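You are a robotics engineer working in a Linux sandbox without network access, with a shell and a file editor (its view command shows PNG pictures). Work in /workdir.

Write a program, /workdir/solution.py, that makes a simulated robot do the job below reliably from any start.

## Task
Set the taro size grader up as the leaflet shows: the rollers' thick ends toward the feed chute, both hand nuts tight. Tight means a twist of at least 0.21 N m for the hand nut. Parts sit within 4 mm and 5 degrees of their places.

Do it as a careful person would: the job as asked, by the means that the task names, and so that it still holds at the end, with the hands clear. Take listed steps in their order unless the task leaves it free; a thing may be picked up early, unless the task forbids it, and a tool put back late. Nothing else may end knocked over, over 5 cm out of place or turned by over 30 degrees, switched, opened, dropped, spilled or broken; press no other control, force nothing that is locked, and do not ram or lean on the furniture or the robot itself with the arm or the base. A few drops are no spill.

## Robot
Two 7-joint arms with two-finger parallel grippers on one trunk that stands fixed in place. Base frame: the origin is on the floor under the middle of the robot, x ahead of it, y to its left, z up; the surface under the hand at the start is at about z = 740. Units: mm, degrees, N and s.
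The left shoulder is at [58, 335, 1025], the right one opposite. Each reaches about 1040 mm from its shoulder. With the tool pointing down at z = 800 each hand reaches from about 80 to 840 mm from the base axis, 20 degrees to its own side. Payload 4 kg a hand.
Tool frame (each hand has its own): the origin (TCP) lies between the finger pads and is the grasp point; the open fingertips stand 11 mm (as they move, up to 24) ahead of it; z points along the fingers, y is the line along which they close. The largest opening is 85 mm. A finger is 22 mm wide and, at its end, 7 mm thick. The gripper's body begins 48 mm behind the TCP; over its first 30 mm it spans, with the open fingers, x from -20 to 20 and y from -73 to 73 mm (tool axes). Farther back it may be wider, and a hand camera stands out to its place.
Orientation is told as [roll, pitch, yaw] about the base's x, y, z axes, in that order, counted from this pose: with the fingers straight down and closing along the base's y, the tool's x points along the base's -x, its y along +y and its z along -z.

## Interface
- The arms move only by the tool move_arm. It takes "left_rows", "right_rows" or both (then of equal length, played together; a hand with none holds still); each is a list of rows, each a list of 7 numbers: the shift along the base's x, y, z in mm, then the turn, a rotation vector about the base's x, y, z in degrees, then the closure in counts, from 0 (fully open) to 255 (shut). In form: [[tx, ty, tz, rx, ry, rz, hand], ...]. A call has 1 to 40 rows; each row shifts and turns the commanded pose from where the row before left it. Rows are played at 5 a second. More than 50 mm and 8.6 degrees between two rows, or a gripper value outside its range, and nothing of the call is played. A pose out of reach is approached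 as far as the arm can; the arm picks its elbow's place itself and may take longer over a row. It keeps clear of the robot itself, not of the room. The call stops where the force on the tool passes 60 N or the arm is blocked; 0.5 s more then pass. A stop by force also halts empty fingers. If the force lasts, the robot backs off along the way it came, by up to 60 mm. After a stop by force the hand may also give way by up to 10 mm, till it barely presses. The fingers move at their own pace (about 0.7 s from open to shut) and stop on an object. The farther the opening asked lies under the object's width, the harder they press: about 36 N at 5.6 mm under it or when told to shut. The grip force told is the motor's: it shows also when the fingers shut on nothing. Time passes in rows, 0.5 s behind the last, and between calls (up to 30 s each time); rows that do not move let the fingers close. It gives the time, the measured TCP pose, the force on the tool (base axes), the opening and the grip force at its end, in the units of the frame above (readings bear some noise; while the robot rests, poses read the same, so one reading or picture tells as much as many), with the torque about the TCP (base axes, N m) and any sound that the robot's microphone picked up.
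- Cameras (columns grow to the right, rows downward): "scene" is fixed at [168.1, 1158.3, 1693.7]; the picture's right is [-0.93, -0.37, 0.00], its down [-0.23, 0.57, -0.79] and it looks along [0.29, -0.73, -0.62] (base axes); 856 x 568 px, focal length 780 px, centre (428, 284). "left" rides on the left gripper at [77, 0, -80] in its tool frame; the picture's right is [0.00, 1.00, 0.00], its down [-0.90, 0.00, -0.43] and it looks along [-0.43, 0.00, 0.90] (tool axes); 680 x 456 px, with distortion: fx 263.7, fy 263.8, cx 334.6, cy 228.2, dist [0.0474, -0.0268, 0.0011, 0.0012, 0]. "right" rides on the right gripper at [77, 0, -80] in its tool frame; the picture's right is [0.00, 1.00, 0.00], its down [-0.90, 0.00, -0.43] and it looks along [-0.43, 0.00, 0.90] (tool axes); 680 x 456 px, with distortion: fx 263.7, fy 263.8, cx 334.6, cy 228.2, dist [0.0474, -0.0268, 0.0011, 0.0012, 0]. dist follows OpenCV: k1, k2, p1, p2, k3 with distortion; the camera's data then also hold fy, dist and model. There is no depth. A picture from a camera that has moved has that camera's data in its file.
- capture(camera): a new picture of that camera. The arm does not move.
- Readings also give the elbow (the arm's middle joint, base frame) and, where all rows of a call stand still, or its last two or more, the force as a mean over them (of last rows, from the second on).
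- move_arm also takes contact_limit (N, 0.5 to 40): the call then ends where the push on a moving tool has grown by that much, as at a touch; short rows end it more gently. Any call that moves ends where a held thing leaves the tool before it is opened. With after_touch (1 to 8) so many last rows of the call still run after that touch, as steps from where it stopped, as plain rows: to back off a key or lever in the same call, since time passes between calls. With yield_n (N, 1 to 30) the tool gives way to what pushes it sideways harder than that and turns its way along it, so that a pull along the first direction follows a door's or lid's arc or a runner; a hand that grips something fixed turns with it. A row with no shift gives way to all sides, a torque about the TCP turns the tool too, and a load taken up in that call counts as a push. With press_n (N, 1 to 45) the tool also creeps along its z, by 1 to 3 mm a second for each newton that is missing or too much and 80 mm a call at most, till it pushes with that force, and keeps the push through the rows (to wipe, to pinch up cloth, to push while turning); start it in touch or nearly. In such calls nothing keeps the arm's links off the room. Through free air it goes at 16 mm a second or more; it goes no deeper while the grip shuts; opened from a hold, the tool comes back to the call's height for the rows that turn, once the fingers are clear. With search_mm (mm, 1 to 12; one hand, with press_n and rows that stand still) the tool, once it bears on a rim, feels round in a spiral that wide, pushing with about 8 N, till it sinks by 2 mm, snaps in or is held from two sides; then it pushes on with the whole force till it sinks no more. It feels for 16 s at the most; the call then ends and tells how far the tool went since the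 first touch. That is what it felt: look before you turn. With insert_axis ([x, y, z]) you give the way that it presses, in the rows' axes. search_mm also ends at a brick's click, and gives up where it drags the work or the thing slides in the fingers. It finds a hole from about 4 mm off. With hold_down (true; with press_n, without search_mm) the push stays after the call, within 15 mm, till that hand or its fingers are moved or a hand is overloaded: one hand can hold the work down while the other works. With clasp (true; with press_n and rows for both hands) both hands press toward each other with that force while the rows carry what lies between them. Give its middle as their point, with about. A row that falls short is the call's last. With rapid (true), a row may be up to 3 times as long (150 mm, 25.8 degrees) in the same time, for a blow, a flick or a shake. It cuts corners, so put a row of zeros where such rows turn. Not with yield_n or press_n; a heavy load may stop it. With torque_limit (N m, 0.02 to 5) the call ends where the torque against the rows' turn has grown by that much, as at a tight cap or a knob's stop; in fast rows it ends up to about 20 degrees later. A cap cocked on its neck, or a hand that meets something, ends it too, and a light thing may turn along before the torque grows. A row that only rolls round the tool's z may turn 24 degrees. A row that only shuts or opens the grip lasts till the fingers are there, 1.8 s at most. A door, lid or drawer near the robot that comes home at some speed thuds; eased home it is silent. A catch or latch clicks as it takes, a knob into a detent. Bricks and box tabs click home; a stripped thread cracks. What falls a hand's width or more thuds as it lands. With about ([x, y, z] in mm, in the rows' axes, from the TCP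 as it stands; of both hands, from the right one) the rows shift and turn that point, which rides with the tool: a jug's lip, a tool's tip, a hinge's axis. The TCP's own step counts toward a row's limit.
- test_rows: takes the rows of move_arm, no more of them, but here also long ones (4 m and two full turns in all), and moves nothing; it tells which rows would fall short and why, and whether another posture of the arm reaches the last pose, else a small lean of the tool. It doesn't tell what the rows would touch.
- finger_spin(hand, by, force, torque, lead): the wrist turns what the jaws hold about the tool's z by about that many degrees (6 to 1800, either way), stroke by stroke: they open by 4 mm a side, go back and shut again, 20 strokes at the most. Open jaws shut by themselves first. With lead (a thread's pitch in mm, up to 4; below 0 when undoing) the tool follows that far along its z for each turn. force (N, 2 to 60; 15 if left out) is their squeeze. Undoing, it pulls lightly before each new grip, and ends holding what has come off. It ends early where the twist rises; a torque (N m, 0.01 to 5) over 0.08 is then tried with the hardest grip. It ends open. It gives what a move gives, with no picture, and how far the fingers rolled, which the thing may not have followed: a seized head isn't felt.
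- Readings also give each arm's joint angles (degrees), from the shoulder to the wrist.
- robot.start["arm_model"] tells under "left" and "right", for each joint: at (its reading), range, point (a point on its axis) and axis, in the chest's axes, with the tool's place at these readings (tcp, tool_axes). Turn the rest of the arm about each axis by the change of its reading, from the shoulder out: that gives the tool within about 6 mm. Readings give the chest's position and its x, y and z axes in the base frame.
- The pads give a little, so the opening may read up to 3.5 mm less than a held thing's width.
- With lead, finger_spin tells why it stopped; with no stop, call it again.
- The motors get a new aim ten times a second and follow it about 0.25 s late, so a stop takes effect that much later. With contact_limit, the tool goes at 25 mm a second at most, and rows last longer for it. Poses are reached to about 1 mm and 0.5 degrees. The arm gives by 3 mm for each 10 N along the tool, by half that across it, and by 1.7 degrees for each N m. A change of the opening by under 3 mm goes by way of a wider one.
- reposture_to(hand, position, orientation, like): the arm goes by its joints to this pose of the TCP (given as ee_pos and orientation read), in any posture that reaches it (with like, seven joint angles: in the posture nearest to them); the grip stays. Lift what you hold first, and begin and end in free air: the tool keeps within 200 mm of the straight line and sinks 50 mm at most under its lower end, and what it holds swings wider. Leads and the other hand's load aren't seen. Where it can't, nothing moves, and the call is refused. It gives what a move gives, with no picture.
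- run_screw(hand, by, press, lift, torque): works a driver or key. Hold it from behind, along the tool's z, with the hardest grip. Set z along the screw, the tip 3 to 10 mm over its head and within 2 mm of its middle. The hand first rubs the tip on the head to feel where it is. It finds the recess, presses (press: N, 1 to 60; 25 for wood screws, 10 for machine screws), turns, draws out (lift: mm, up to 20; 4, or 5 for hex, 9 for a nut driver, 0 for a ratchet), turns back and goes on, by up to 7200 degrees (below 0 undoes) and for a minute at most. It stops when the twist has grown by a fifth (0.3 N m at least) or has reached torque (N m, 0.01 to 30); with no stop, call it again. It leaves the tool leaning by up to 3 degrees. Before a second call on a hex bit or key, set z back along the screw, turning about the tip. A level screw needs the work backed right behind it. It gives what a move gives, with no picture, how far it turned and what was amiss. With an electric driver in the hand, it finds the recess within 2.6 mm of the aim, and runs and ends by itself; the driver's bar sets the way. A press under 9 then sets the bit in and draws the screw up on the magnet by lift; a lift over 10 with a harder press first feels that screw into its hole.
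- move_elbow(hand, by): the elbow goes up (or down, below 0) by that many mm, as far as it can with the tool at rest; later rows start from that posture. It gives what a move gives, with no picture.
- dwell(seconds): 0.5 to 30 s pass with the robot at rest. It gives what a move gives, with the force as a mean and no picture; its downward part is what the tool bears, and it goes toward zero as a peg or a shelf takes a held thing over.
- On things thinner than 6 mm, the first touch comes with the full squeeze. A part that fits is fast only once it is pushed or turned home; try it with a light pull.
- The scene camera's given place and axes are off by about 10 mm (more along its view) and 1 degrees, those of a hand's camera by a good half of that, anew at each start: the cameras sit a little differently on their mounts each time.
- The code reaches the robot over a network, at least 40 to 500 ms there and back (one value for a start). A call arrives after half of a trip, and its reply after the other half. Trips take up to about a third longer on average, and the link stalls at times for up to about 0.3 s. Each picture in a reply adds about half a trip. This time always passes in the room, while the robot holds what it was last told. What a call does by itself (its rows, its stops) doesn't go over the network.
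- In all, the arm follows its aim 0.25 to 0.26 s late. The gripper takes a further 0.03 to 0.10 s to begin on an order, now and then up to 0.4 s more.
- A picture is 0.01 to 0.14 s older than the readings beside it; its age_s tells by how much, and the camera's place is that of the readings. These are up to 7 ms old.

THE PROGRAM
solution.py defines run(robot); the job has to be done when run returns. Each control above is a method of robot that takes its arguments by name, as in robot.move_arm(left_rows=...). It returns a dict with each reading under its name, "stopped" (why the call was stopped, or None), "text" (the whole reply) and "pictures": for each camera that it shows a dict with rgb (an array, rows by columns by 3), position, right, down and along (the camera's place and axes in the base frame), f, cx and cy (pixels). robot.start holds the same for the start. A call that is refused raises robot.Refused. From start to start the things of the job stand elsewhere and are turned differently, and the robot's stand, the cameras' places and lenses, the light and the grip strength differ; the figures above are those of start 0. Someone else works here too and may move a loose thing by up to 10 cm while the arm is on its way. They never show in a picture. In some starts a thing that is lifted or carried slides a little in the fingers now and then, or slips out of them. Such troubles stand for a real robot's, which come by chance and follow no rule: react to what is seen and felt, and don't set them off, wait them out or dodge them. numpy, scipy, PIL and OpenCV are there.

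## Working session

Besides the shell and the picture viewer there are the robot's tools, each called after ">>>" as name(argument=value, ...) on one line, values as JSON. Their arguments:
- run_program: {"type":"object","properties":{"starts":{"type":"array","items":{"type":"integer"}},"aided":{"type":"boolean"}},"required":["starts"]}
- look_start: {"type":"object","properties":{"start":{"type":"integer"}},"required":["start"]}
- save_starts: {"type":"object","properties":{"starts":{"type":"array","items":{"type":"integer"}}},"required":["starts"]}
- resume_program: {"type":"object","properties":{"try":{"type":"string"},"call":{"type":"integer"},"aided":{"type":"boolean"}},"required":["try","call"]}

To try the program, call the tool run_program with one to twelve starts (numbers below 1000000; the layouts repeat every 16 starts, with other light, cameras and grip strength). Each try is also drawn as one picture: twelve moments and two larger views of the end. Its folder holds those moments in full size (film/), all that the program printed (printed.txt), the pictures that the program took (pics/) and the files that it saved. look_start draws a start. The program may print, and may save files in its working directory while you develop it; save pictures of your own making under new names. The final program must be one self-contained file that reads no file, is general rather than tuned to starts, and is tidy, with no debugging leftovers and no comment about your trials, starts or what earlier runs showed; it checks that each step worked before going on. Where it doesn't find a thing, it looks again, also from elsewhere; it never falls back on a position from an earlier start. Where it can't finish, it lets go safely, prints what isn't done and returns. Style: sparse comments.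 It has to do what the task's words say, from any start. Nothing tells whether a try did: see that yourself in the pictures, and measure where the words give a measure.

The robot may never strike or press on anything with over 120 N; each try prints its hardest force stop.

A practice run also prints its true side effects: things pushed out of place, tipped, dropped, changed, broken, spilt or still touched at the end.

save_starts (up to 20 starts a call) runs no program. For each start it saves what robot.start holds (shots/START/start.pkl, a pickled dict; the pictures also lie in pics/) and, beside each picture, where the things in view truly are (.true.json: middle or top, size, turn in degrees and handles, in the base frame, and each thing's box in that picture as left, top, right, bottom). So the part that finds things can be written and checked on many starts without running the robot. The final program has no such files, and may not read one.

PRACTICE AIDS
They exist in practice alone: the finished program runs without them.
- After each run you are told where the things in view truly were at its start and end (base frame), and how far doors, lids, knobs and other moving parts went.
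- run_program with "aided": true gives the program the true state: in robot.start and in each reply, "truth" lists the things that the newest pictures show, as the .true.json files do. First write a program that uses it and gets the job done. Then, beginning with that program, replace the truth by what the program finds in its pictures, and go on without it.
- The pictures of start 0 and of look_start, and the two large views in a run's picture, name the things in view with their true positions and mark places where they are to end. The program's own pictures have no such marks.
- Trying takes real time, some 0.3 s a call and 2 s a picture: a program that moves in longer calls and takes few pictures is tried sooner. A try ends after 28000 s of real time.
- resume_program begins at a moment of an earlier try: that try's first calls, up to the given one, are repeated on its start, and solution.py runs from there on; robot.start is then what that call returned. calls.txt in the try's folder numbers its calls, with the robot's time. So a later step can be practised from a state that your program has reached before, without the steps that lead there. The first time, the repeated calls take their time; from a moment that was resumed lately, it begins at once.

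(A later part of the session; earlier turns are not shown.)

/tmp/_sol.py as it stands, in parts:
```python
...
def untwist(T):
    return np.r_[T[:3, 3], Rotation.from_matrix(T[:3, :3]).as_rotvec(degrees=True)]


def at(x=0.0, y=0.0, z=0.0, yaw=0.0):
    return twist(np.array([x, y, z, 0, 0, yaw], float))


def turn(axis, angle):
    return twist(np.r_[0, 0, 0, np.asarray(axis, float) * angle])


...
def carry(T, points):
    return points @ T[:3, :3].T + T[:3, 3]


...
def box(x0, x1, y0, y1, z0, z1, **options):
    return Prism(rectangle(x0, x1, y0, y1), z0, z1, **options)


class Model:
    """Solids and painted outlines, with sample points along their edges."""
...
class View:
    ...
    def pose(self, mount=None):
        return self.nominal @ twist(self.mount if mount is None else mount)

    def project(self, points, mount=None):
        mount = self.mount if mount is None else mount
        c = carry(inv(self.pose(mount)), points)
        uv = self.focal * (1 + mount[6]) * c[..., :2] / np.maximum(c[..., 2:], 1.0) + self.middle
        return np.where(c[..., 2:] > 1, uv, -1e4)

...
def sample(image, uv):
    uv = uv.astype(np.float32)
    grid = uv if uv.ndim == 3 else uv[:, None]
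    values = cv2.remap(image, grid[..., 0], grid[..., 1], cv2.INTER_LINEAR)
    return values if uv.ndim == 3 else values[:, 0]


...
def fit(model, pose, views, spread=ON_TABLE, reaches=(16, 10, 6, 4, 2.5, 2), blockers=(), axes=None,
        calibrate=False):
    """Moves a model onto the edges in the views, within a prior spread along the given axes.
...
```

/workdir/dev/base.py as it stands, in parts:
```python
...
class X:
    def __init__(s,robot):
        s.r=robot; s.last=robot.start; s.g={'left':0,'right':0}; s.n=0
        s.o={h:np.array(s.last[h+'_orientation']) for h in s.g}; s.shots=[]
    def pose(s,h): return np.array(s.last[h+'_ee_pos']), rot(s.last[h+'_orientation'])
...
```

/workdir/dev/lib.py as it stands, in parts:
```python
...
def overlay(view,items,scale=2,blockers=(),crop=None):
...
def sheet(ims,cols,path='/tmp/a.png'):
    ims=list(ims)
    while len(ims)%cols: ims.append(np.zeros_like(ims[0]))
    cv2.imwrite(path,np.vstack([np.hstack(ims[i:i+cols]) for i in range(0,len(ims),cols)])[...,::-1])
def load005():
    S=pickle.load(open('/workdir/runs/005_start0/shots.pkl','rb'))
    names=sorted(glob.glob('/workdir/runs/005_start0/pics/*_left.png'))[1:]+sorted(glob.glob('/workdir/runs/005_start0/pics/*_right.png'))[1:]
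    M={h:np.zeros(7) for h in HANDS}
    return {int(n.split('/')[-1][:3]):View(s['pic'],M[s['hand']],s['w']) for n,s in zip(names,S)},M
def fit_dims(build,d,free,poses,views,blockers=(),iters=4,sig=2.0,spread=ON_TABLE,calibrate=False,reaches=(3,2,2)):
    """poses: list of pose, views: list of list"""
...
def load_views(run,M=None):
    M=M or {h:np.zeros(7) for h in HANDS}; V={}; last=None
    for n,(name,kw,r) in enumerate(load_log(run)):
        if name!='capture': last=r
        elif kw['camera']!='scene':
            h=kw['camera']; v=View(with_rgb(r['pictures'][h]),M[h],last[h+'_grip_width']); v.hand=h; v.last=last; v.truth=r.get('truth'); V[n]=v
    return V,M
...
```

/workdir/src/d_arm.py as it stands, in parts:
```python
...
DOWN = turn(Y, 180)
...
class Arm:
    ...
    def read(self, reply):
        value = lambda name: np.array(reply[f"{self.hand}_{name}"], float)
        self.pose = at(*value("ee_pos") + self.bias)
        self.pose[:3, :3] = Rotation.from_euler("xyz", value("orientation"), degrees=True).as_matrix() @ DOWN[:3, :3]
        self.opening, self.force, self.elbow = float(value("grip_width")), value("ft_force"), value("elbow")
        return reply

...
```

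View /tmp/a.png

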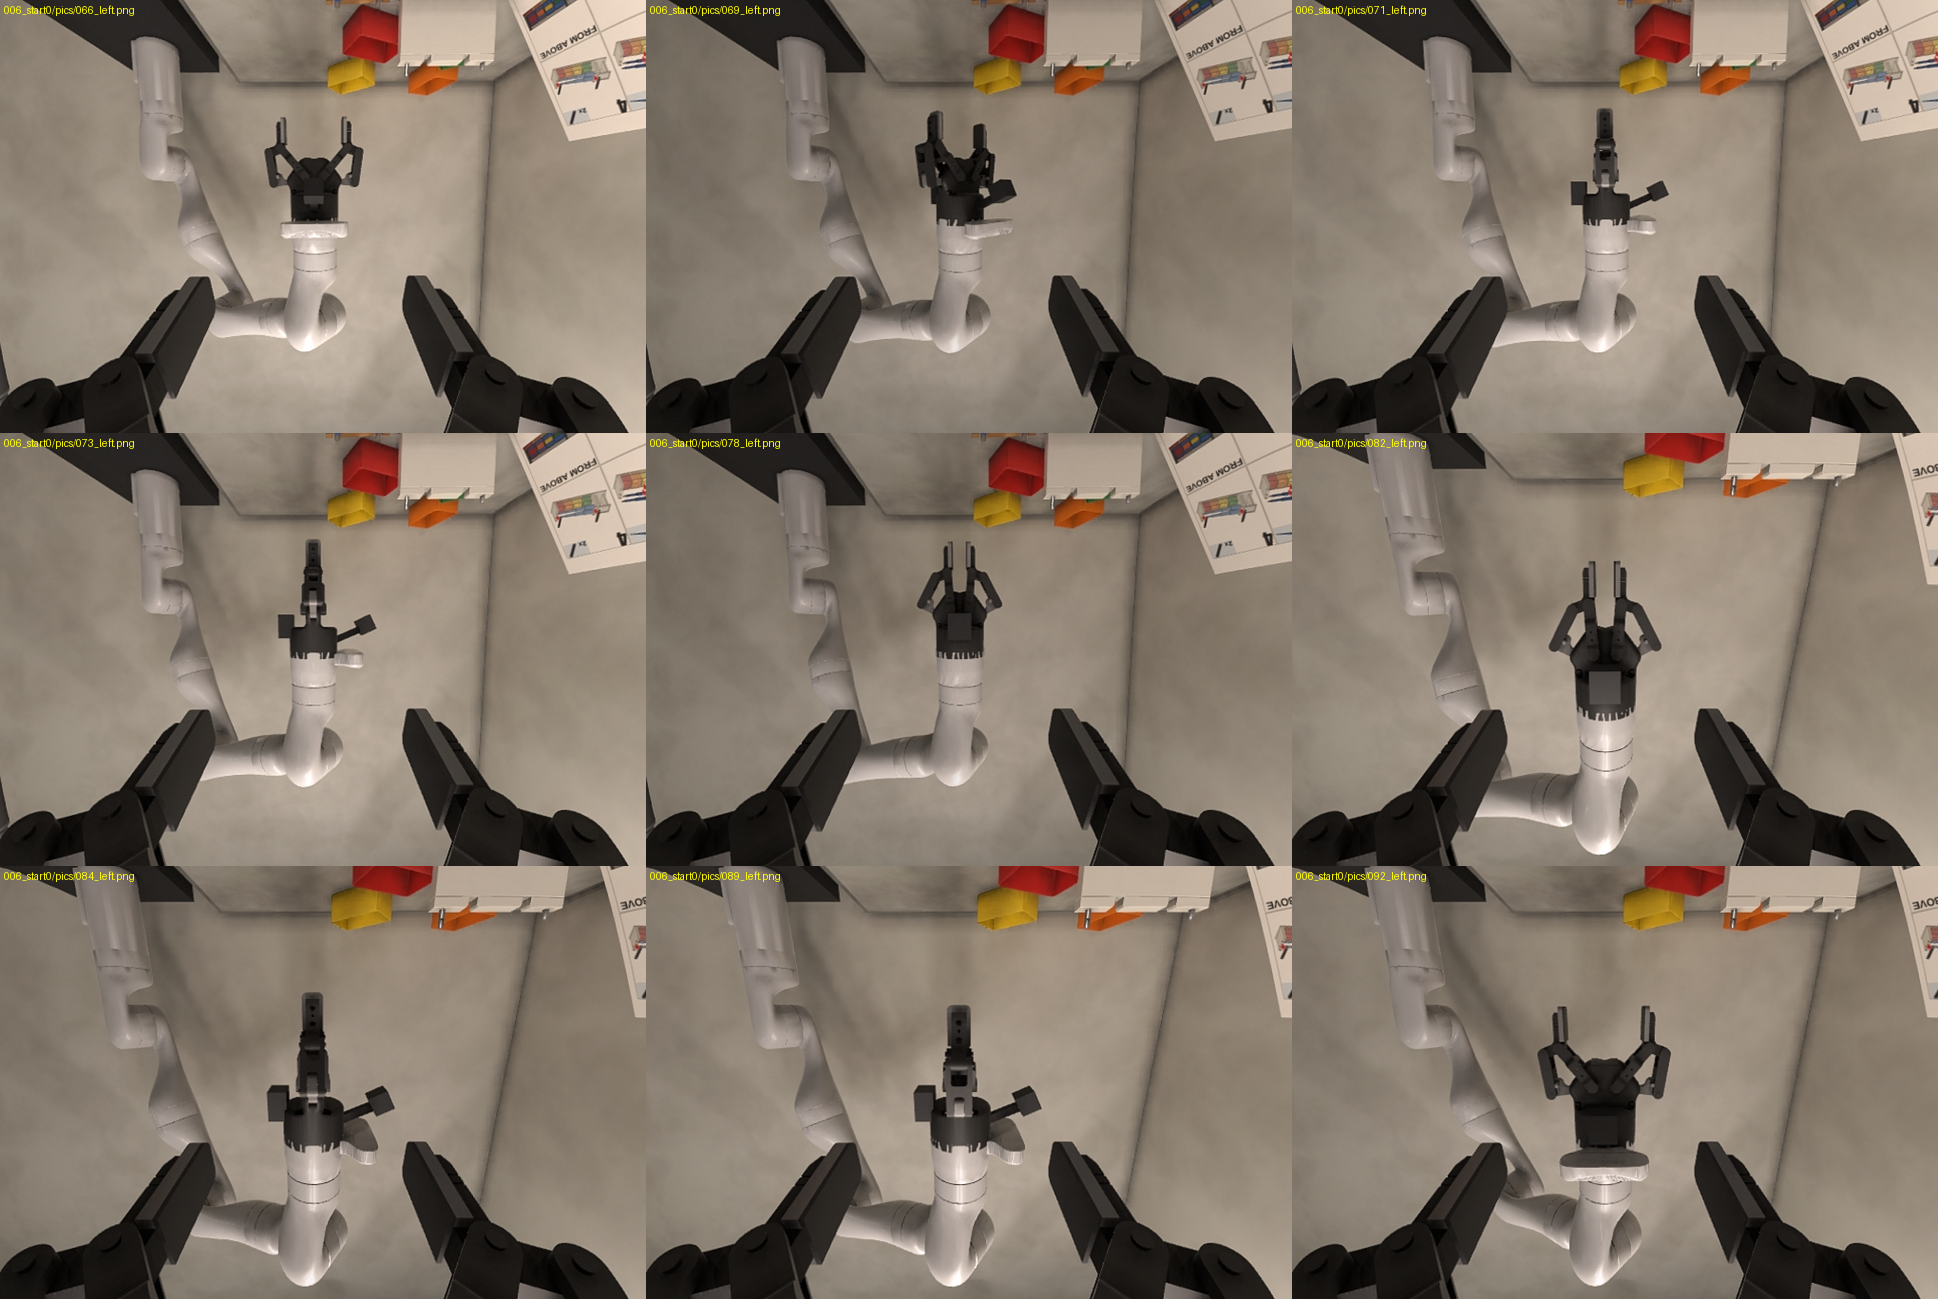

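View /tmp/b.png

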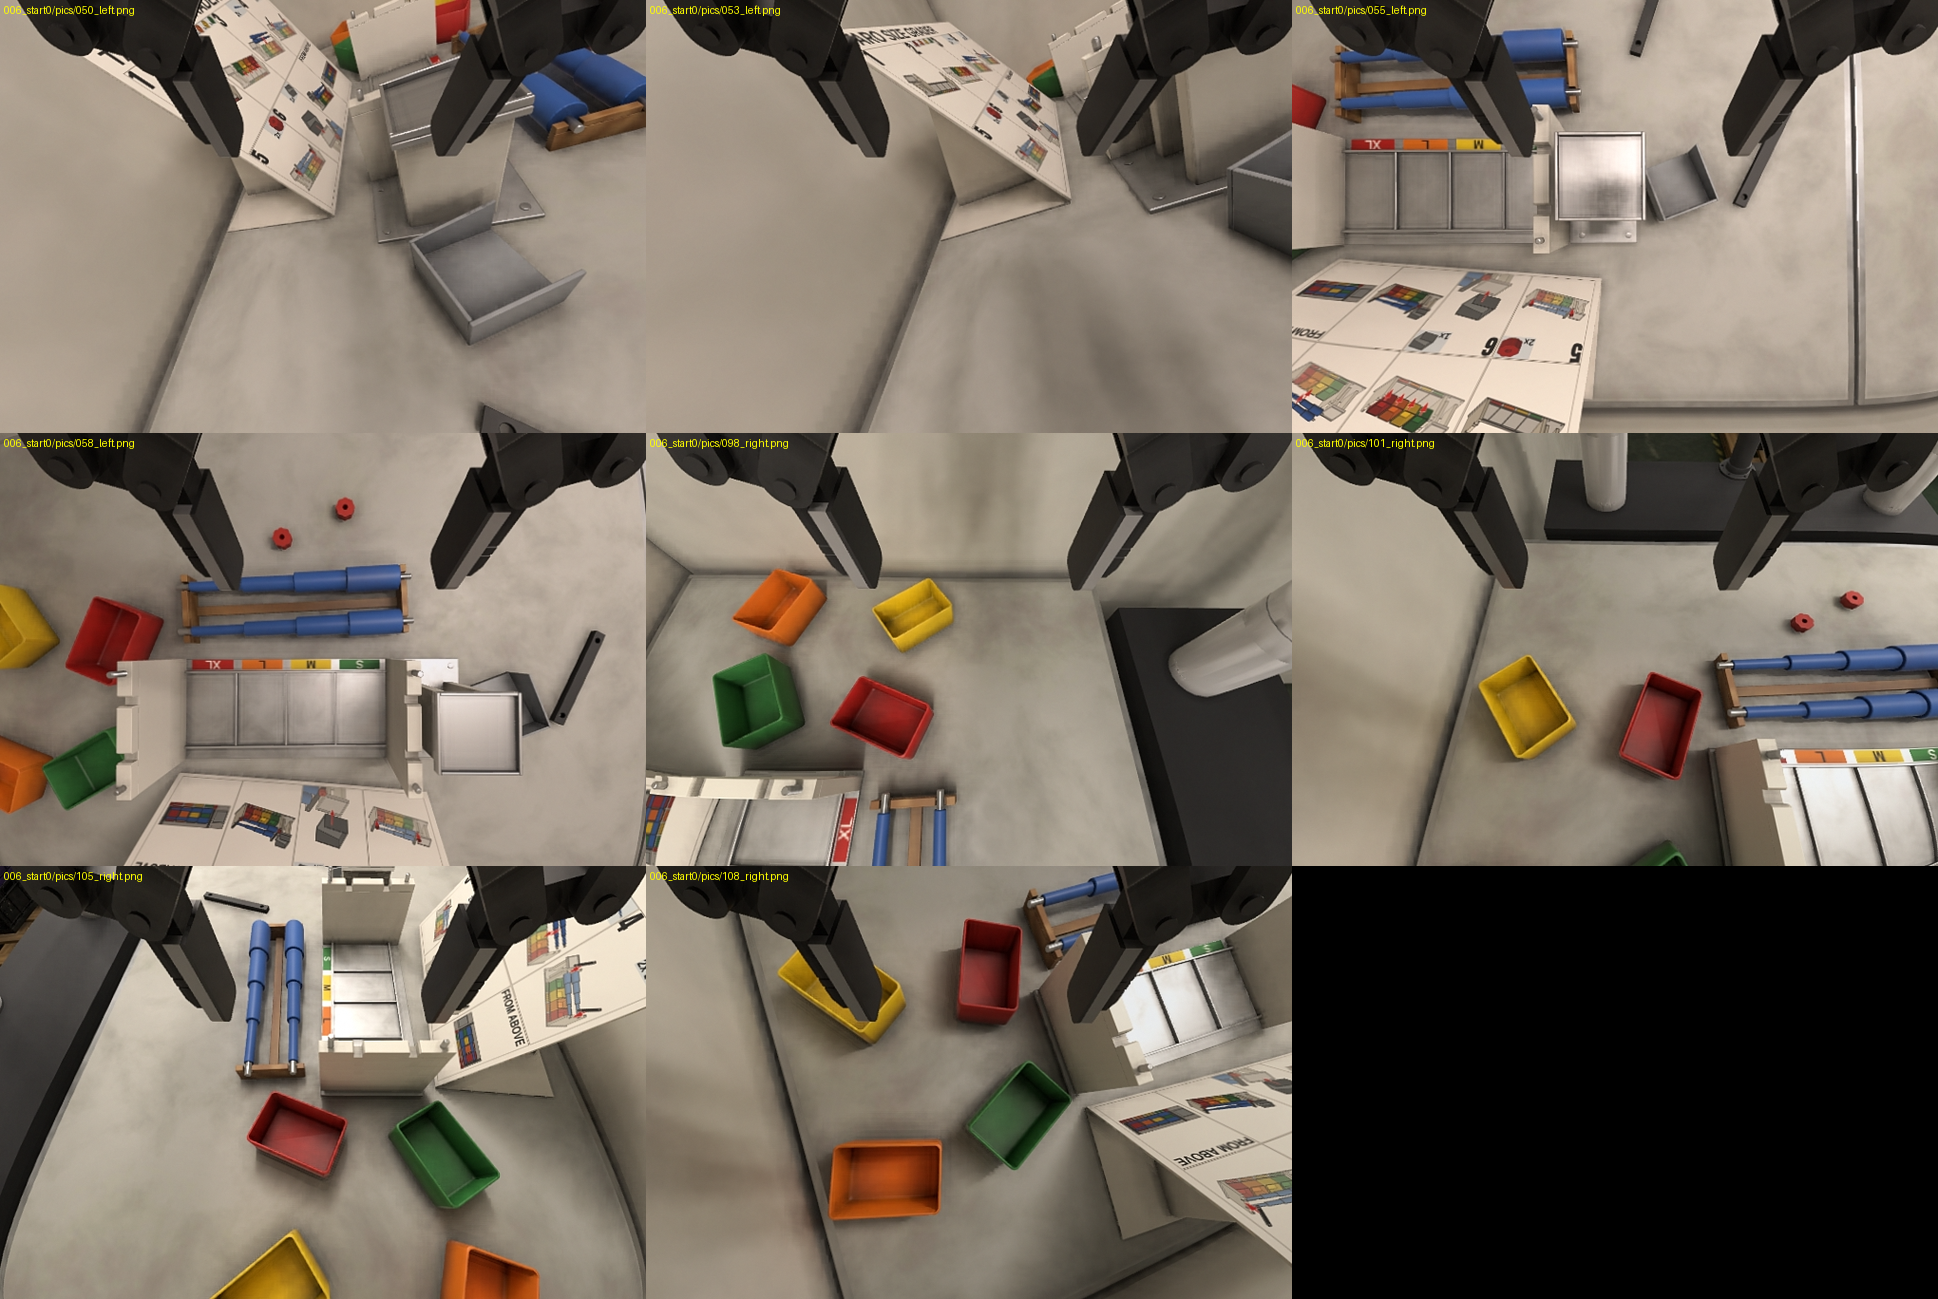

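```bash
cd /workdir; cat > /tmp/t2.py <<'E'
exec(open('dev/lib.py').read())
V,M=load_views('runs/006_start0'); print(list(V))
M['left'][:]=[ 3.85, -3.0,  2.5, -0.15 ,  0.2,  0.2, 0]; M['right'][:]=[ 1.15, -2.41,  0.39, -0.11, -0.43, -0.5,-.002]
def toolpose(r,h,b):
    T=at(*np.array(r[h+'_ee_pos'])+b); T[:3,:3]=Rotation.from_euler('xyz',r[h+'_orientation'],degrees=True).as_matrix()@DOWN[:3,:3]; return T
ims=[]
for k,ax in ((69,0),(73,0),(67,1),(75,1),(58,0),(64,1)):
    v=V[k]; T=toolpose(v.last,'right',np.array([0,0,-1.44]))
    a,z=np.meshgrid(np.arange(-110,110,1/3),np.arange(-280,40,1/3))
    P=np.zeros(a.shape+(3,)); P[...,ax]=a; P[...,2]=z
    im=np.clip(sample(v.rgb,v.project(carry(T,P)))**.6*190,0,255).astype(np.uint8).copy()
    for x in range(-100,101,20): cv2.line(im,((x+110)*3,0),((x+110)*3,2000),(0,255,255) if x else (255,0,0),1); cv2.putText(im,str(x),((x+110)*3,12),0,.4,(255,255,0))
    for x in range(-280,41,20): cv2.line(im,(0,(x+280)*3),(2000,(x+280)*3),(0,255,255) if x else (255,0,0),1); cv2.putText(im,str(x),(0,(x+280)*3),0,.4,(255,255,0))
    print(k,carry(inv(T),v.pose()[:3,3]),v.last['right_grip_width'])
    ims.append(im)
sheet(ims,3)
E
python3 /tmp/t2.py
```

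```text
[1, 2, 9, 12, 15, 41, 43, 45, 47, 54, 56, 58, 60, 62, 64, 67, 69, 71, 73, 75, 80, 83, 86, 89]
69 [   3.43 -290.2     1.8 ] 19.8
73 [   2.74 -289.79    1.6 ] 85.0
67 [-289.99   -3.95    3.  ] 19.8
75 [290.3    4.75   0.16] 85.0
58 [   4.69 -398.01 -101.22] 85.4
64 [-397.6    -3.56 -100.3 ] 19.8
```

View /tmp/a.png

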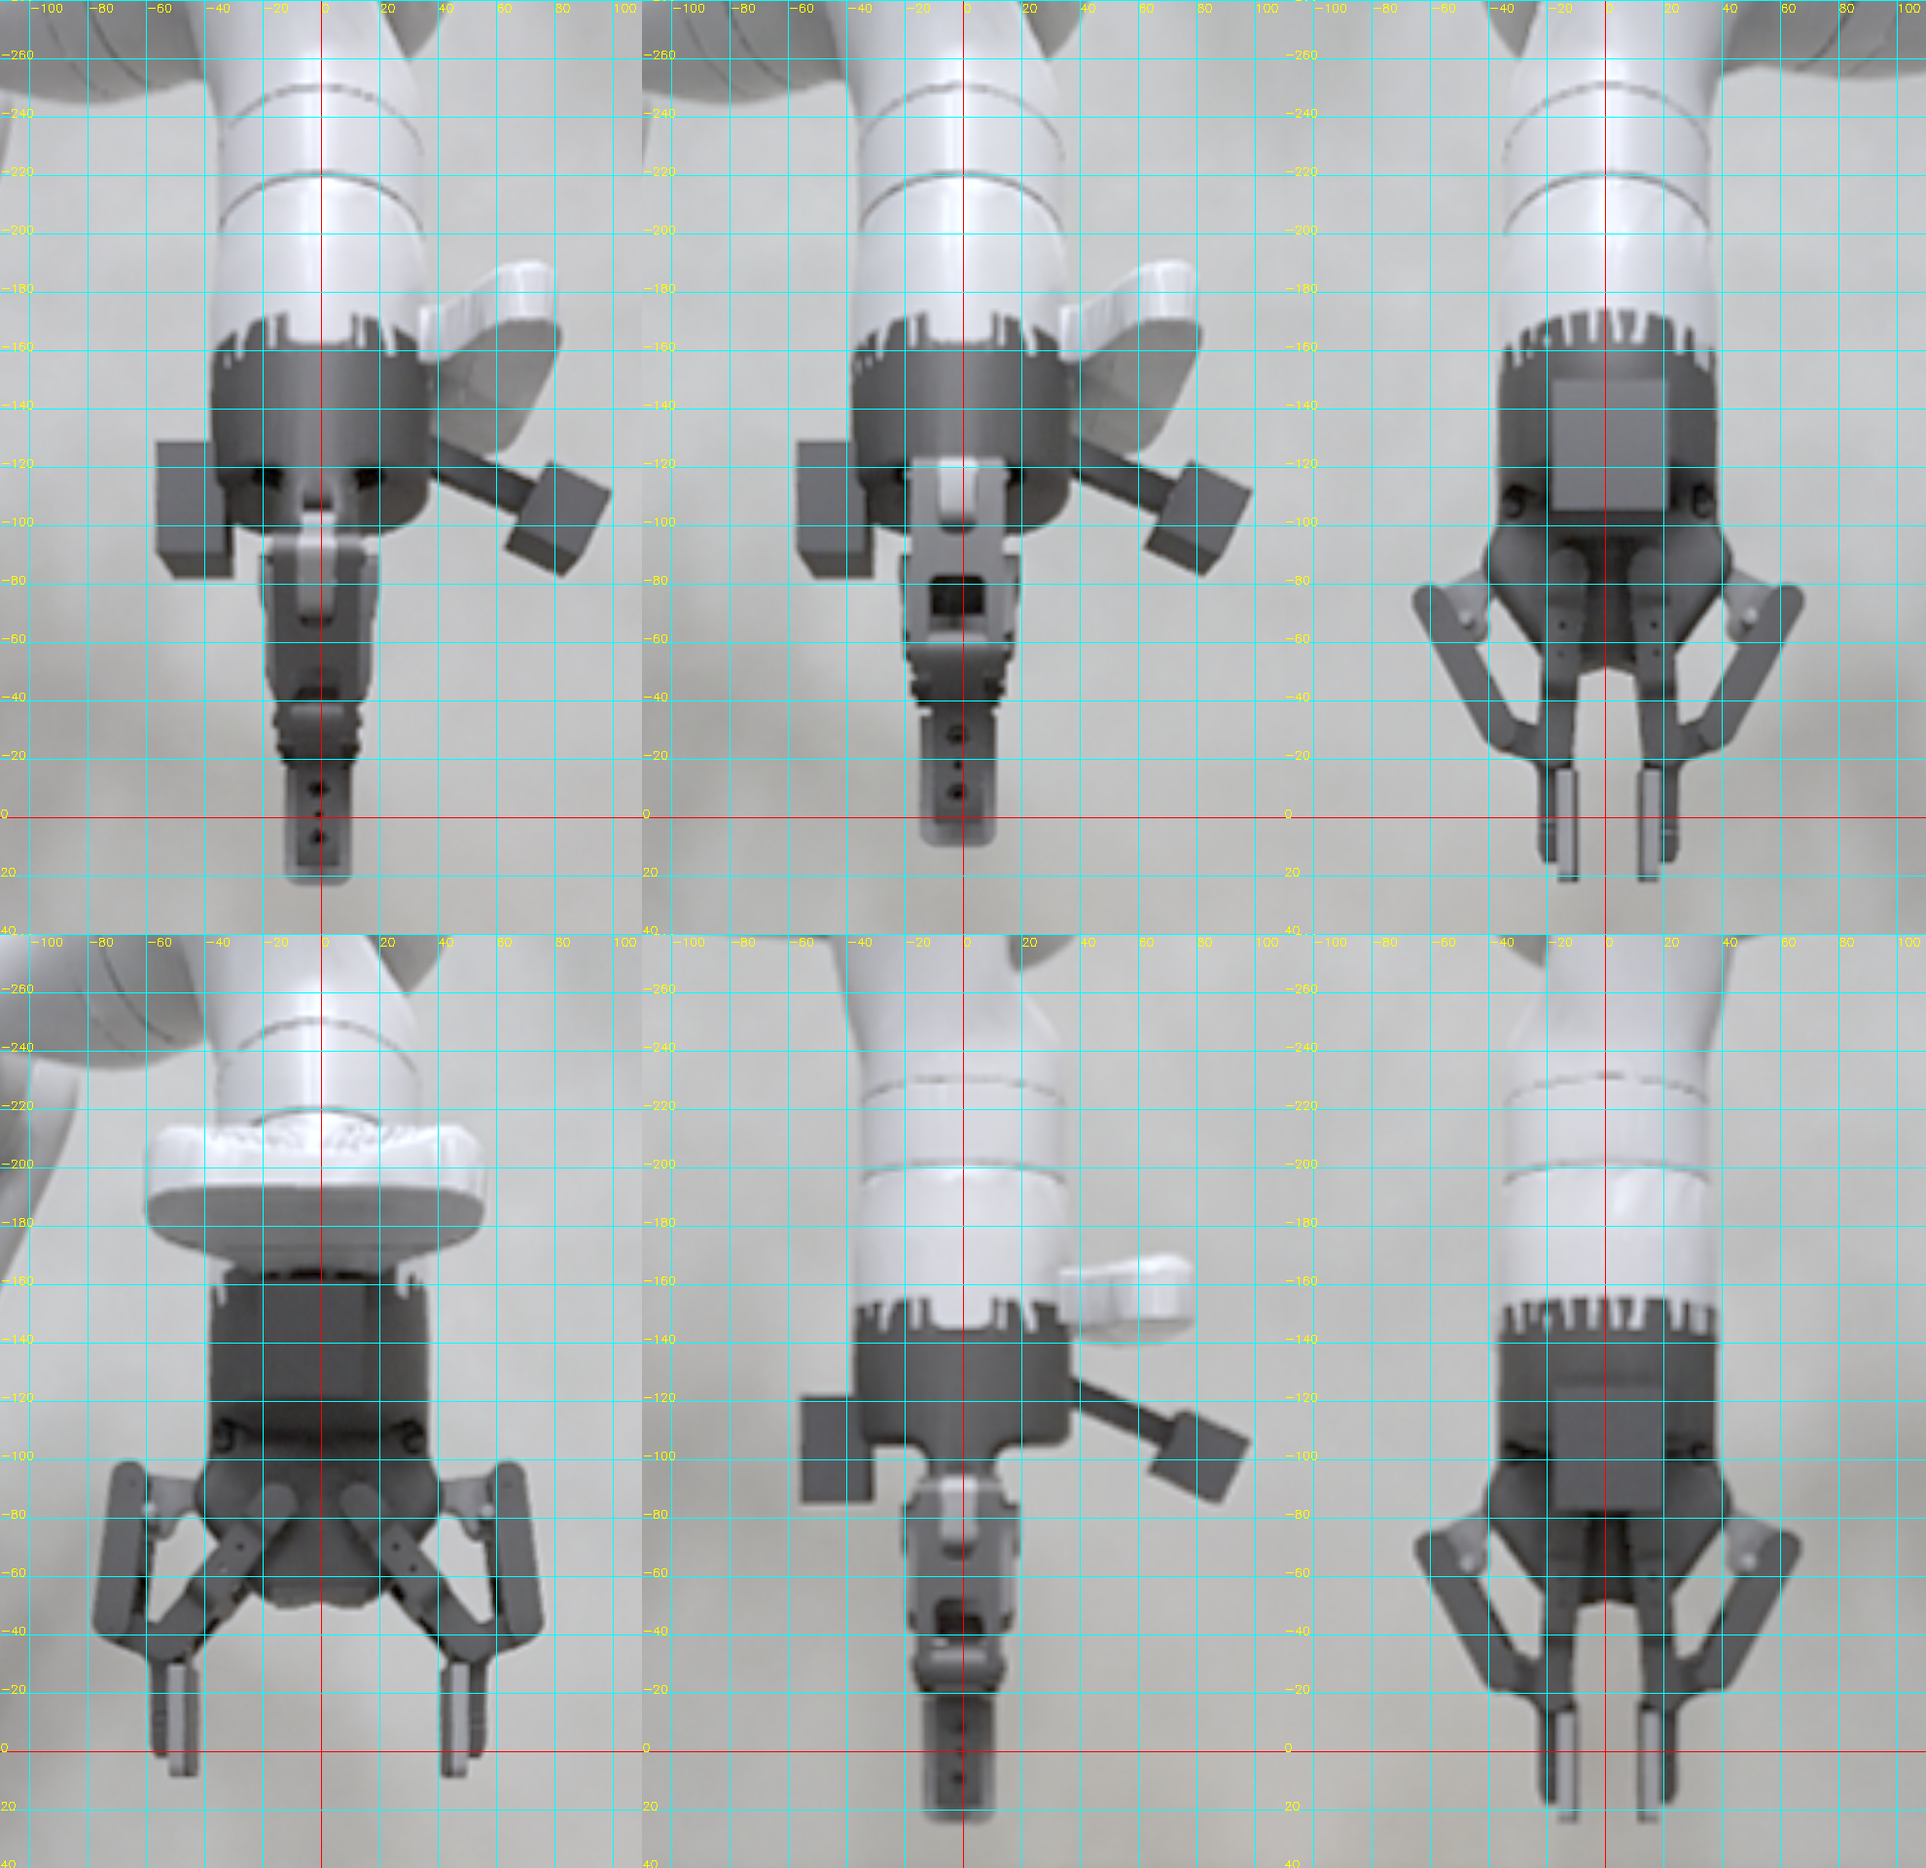

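```bash
cd /workdir; cat dev/meas.py; grep -l leaflet -r shots/*/pics/*.true.json | head -30; python3 - <<'E'
import json,glob
for f in sorted(glob.glob('/workdir/shots/*/pics/*.true.json')):
    for t in json.load(open(f))['things']:
        if not any(k in t['name'] for k in ('cup','roller','nut','bar','chute')): print(f[15:],t)
E
python3 - <<'E'
exec(open('/workdir/dev/lib.py').read())
V,M=load_views('runs/006_start0')
s=set()
for k,v in V.items():
    for t in (v.truth['things'] if isinstance(v.truth,dict) else v.truth) or []:
        if not any(k in t['name'] for k in ('cup','roller','nut','bar','chute')): s.add(str({a:b for a,b in t.items() if a!='box'}))
print(s)
E
```

```text
import sys; sys.path.insert(0,'dev')
from ba import *
import glob
names=sorted(glob.glob('runs/005_start0/pics/*_left.png'))[1:]+sorted(glob.glob('runs/005_start0/pics/*_right.png'))[1:]
V={int(n.split('/')[-1][:3]):s for n,s in zip(names,S)}
CAL={'left':[3.838,-3.338,1.828,-.291,.168,.235,.86,-.63,-.395]}
def cam(k):
    s=V[k]; x=np.array(CAL[s['hand']]); p=s['pic']
    return s['pc']+s['Rc']@x[:3], s['Rc']@Rot.from_rotvec(x[3:6],degrees=True).as_matrix(), np.array([[p['f']+x[6],0,p['cx']+x[7]],[0,p['fy']+x[6],p['cy']+x[8]],[0,0,1]]), np.array(p['dist'])
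def ray(k,uv):
    P,R,K,D=cam(k); n=cv2.undistortPoints(np.array([[uv]],float),K,D).ravel(); d=R@np.r_[n,1]; return P,d/np.linalg.norm(d)
def tri(obs):
    A=np.zeros((3,3));b=np.zeros(3)
    for k,uv in obs.items():
        P,d=ray(k,uv); M=np.eye(3)-np.outer(d,d); A+=M; b+=M@P
    X=np.linalg.solve(A,b); return np.round(X,1),[round(float(np.linalg.norm(np.cross(X-ray(k,uv)[0],ray(k,uv)[1]))),1) for k,uv in obs.items()]
def onz(k,uv,z):
    P,d=ray(k,uv); return np.round(P+d*(z-P[2])/d[2],1)
def proj(k,X):
    P,R,K,D=cam(k); c=(X-P)@R
    return cv2.projectPoints(c.reshape(-1,1,3),np.zeros(3),np.zeros(3),K,D)[0].reshape(X.shape[:-1]+(2,))
def ortho(k,o,u,v,n,m,s):
    a,b=np.meshgrid(np.arange(n)*s,np.arange(m)*s); X=np.array(o)+a[...,None]*np.array(u)+b[...,None]*np.array(v)
    q=proj(k,X).astype(np.float32); return cv2.remap(V[k]['pic']['rgb'],q[...,0],q[...,1],cv2.INTER_CUBIC)
if __name__=='__main__':
    print('tray',tri({19:(379,170),24:(349,275)}),tri({19:(562,168),24:(348,373)}),tri({19:(510,306),24:(227,372)}),tri({19:(369,306),24:(205,273)}))
    print('plate',tri({24:(150,222),38:(469,237)}),tri({24:(403,221),38:(226,238)}),tri({24:(399,243),38:(219,214)}),tri({24:(155,243),38:(475,212)}))
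    print('stud',tri({24:(387,250),38:(232,238),19:(341,127)}),tri({24:(166,239),38:(458,227)}))
    print('labels',[onz(17,uv,744) for uv in [(137,129),(140,145),(452,128),(449,145),(135,151),(169,252),(437,252),(452,151),(583,125)]])
{"{'name': 'leaflet', 'centre': [914.0, 47.0, 873.0], 'size': [420.0, 193.0, 265.0], 'yaw': -95.0, 'tilt': 0, 'foot_top_z': [740.0, 1005.0]}"}
```

```bash
cd /workdir; cat > /tmp/t2.py <<'E'
exec(open('dev/lib.py').read())
V,M=load_views('runs/006_start0'); V5,M5=load005()
for m in (M,M5): m['left'][:]=[ 3.85, -3.0,  2.5, -0.15 ,  0.2,  0.2, 0]; m['right'][:]=[ 1.15, -2.41,  0.39, -0.11, -0.43, -0.5,-.002]
def leaf(d):
    card=at(z=d['z0'])@turn(Y,d['lean'])
    return Model([box(0,3,-d['w'],d['w'],0,d['h'],pose=card),box(0,d['base'],-d['w'],d['w'],0,2),box(d['s'],d['s']+3,-d['sw'],d['sw'],0,d['sh'],drawn=False)],spacing=6)
d=dict(z0=2,lean=27,w=210,h=295,base=190,s=100,sw=150,sh=190)
T=at(914,47,740,-5)@at(-96)
vs=[V[k] for k in (9,12,15,41,43,45,47,86,89)]
r=fit(leaf(d),T,vs); print(untwist(r.pose),r[1:3]); P=[r.pose]
d=fit_dims(leaf,d,['z0','lean','w','h','base'],P,[vs],iters=5,reaches=(6,4,3,2)); print(untwist(P[0]))
sheet([overlay(v,[(leaf(d),P[0])],1) for v in vs],3)
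E
python3 /tmp/t2.py
```

```text
[821.09  54.56 740.     0.     0.    -4.61] (np.float64(0.6270411495754409), 1531)
0 match 0.627 rms 0.563 maxstep 1.57
1 match 0.717 rms 0.505 maxstep 4.63
2 match 0.747 rms 0.496 maxstep 1.05
3 match 0.752 rms 0.497 maxstep 1.32
4 match 0.753 rms 0.498 maxstep 0.13
{'z0': 3.62, 'lean': 28.09, 'w': 209.49, 'h': 291.67, 'base': 192.37, 's': 100, 'sw': 150, 'sh': 190}
[819.2   54.84 740.     0.     0.    -4.64]
```

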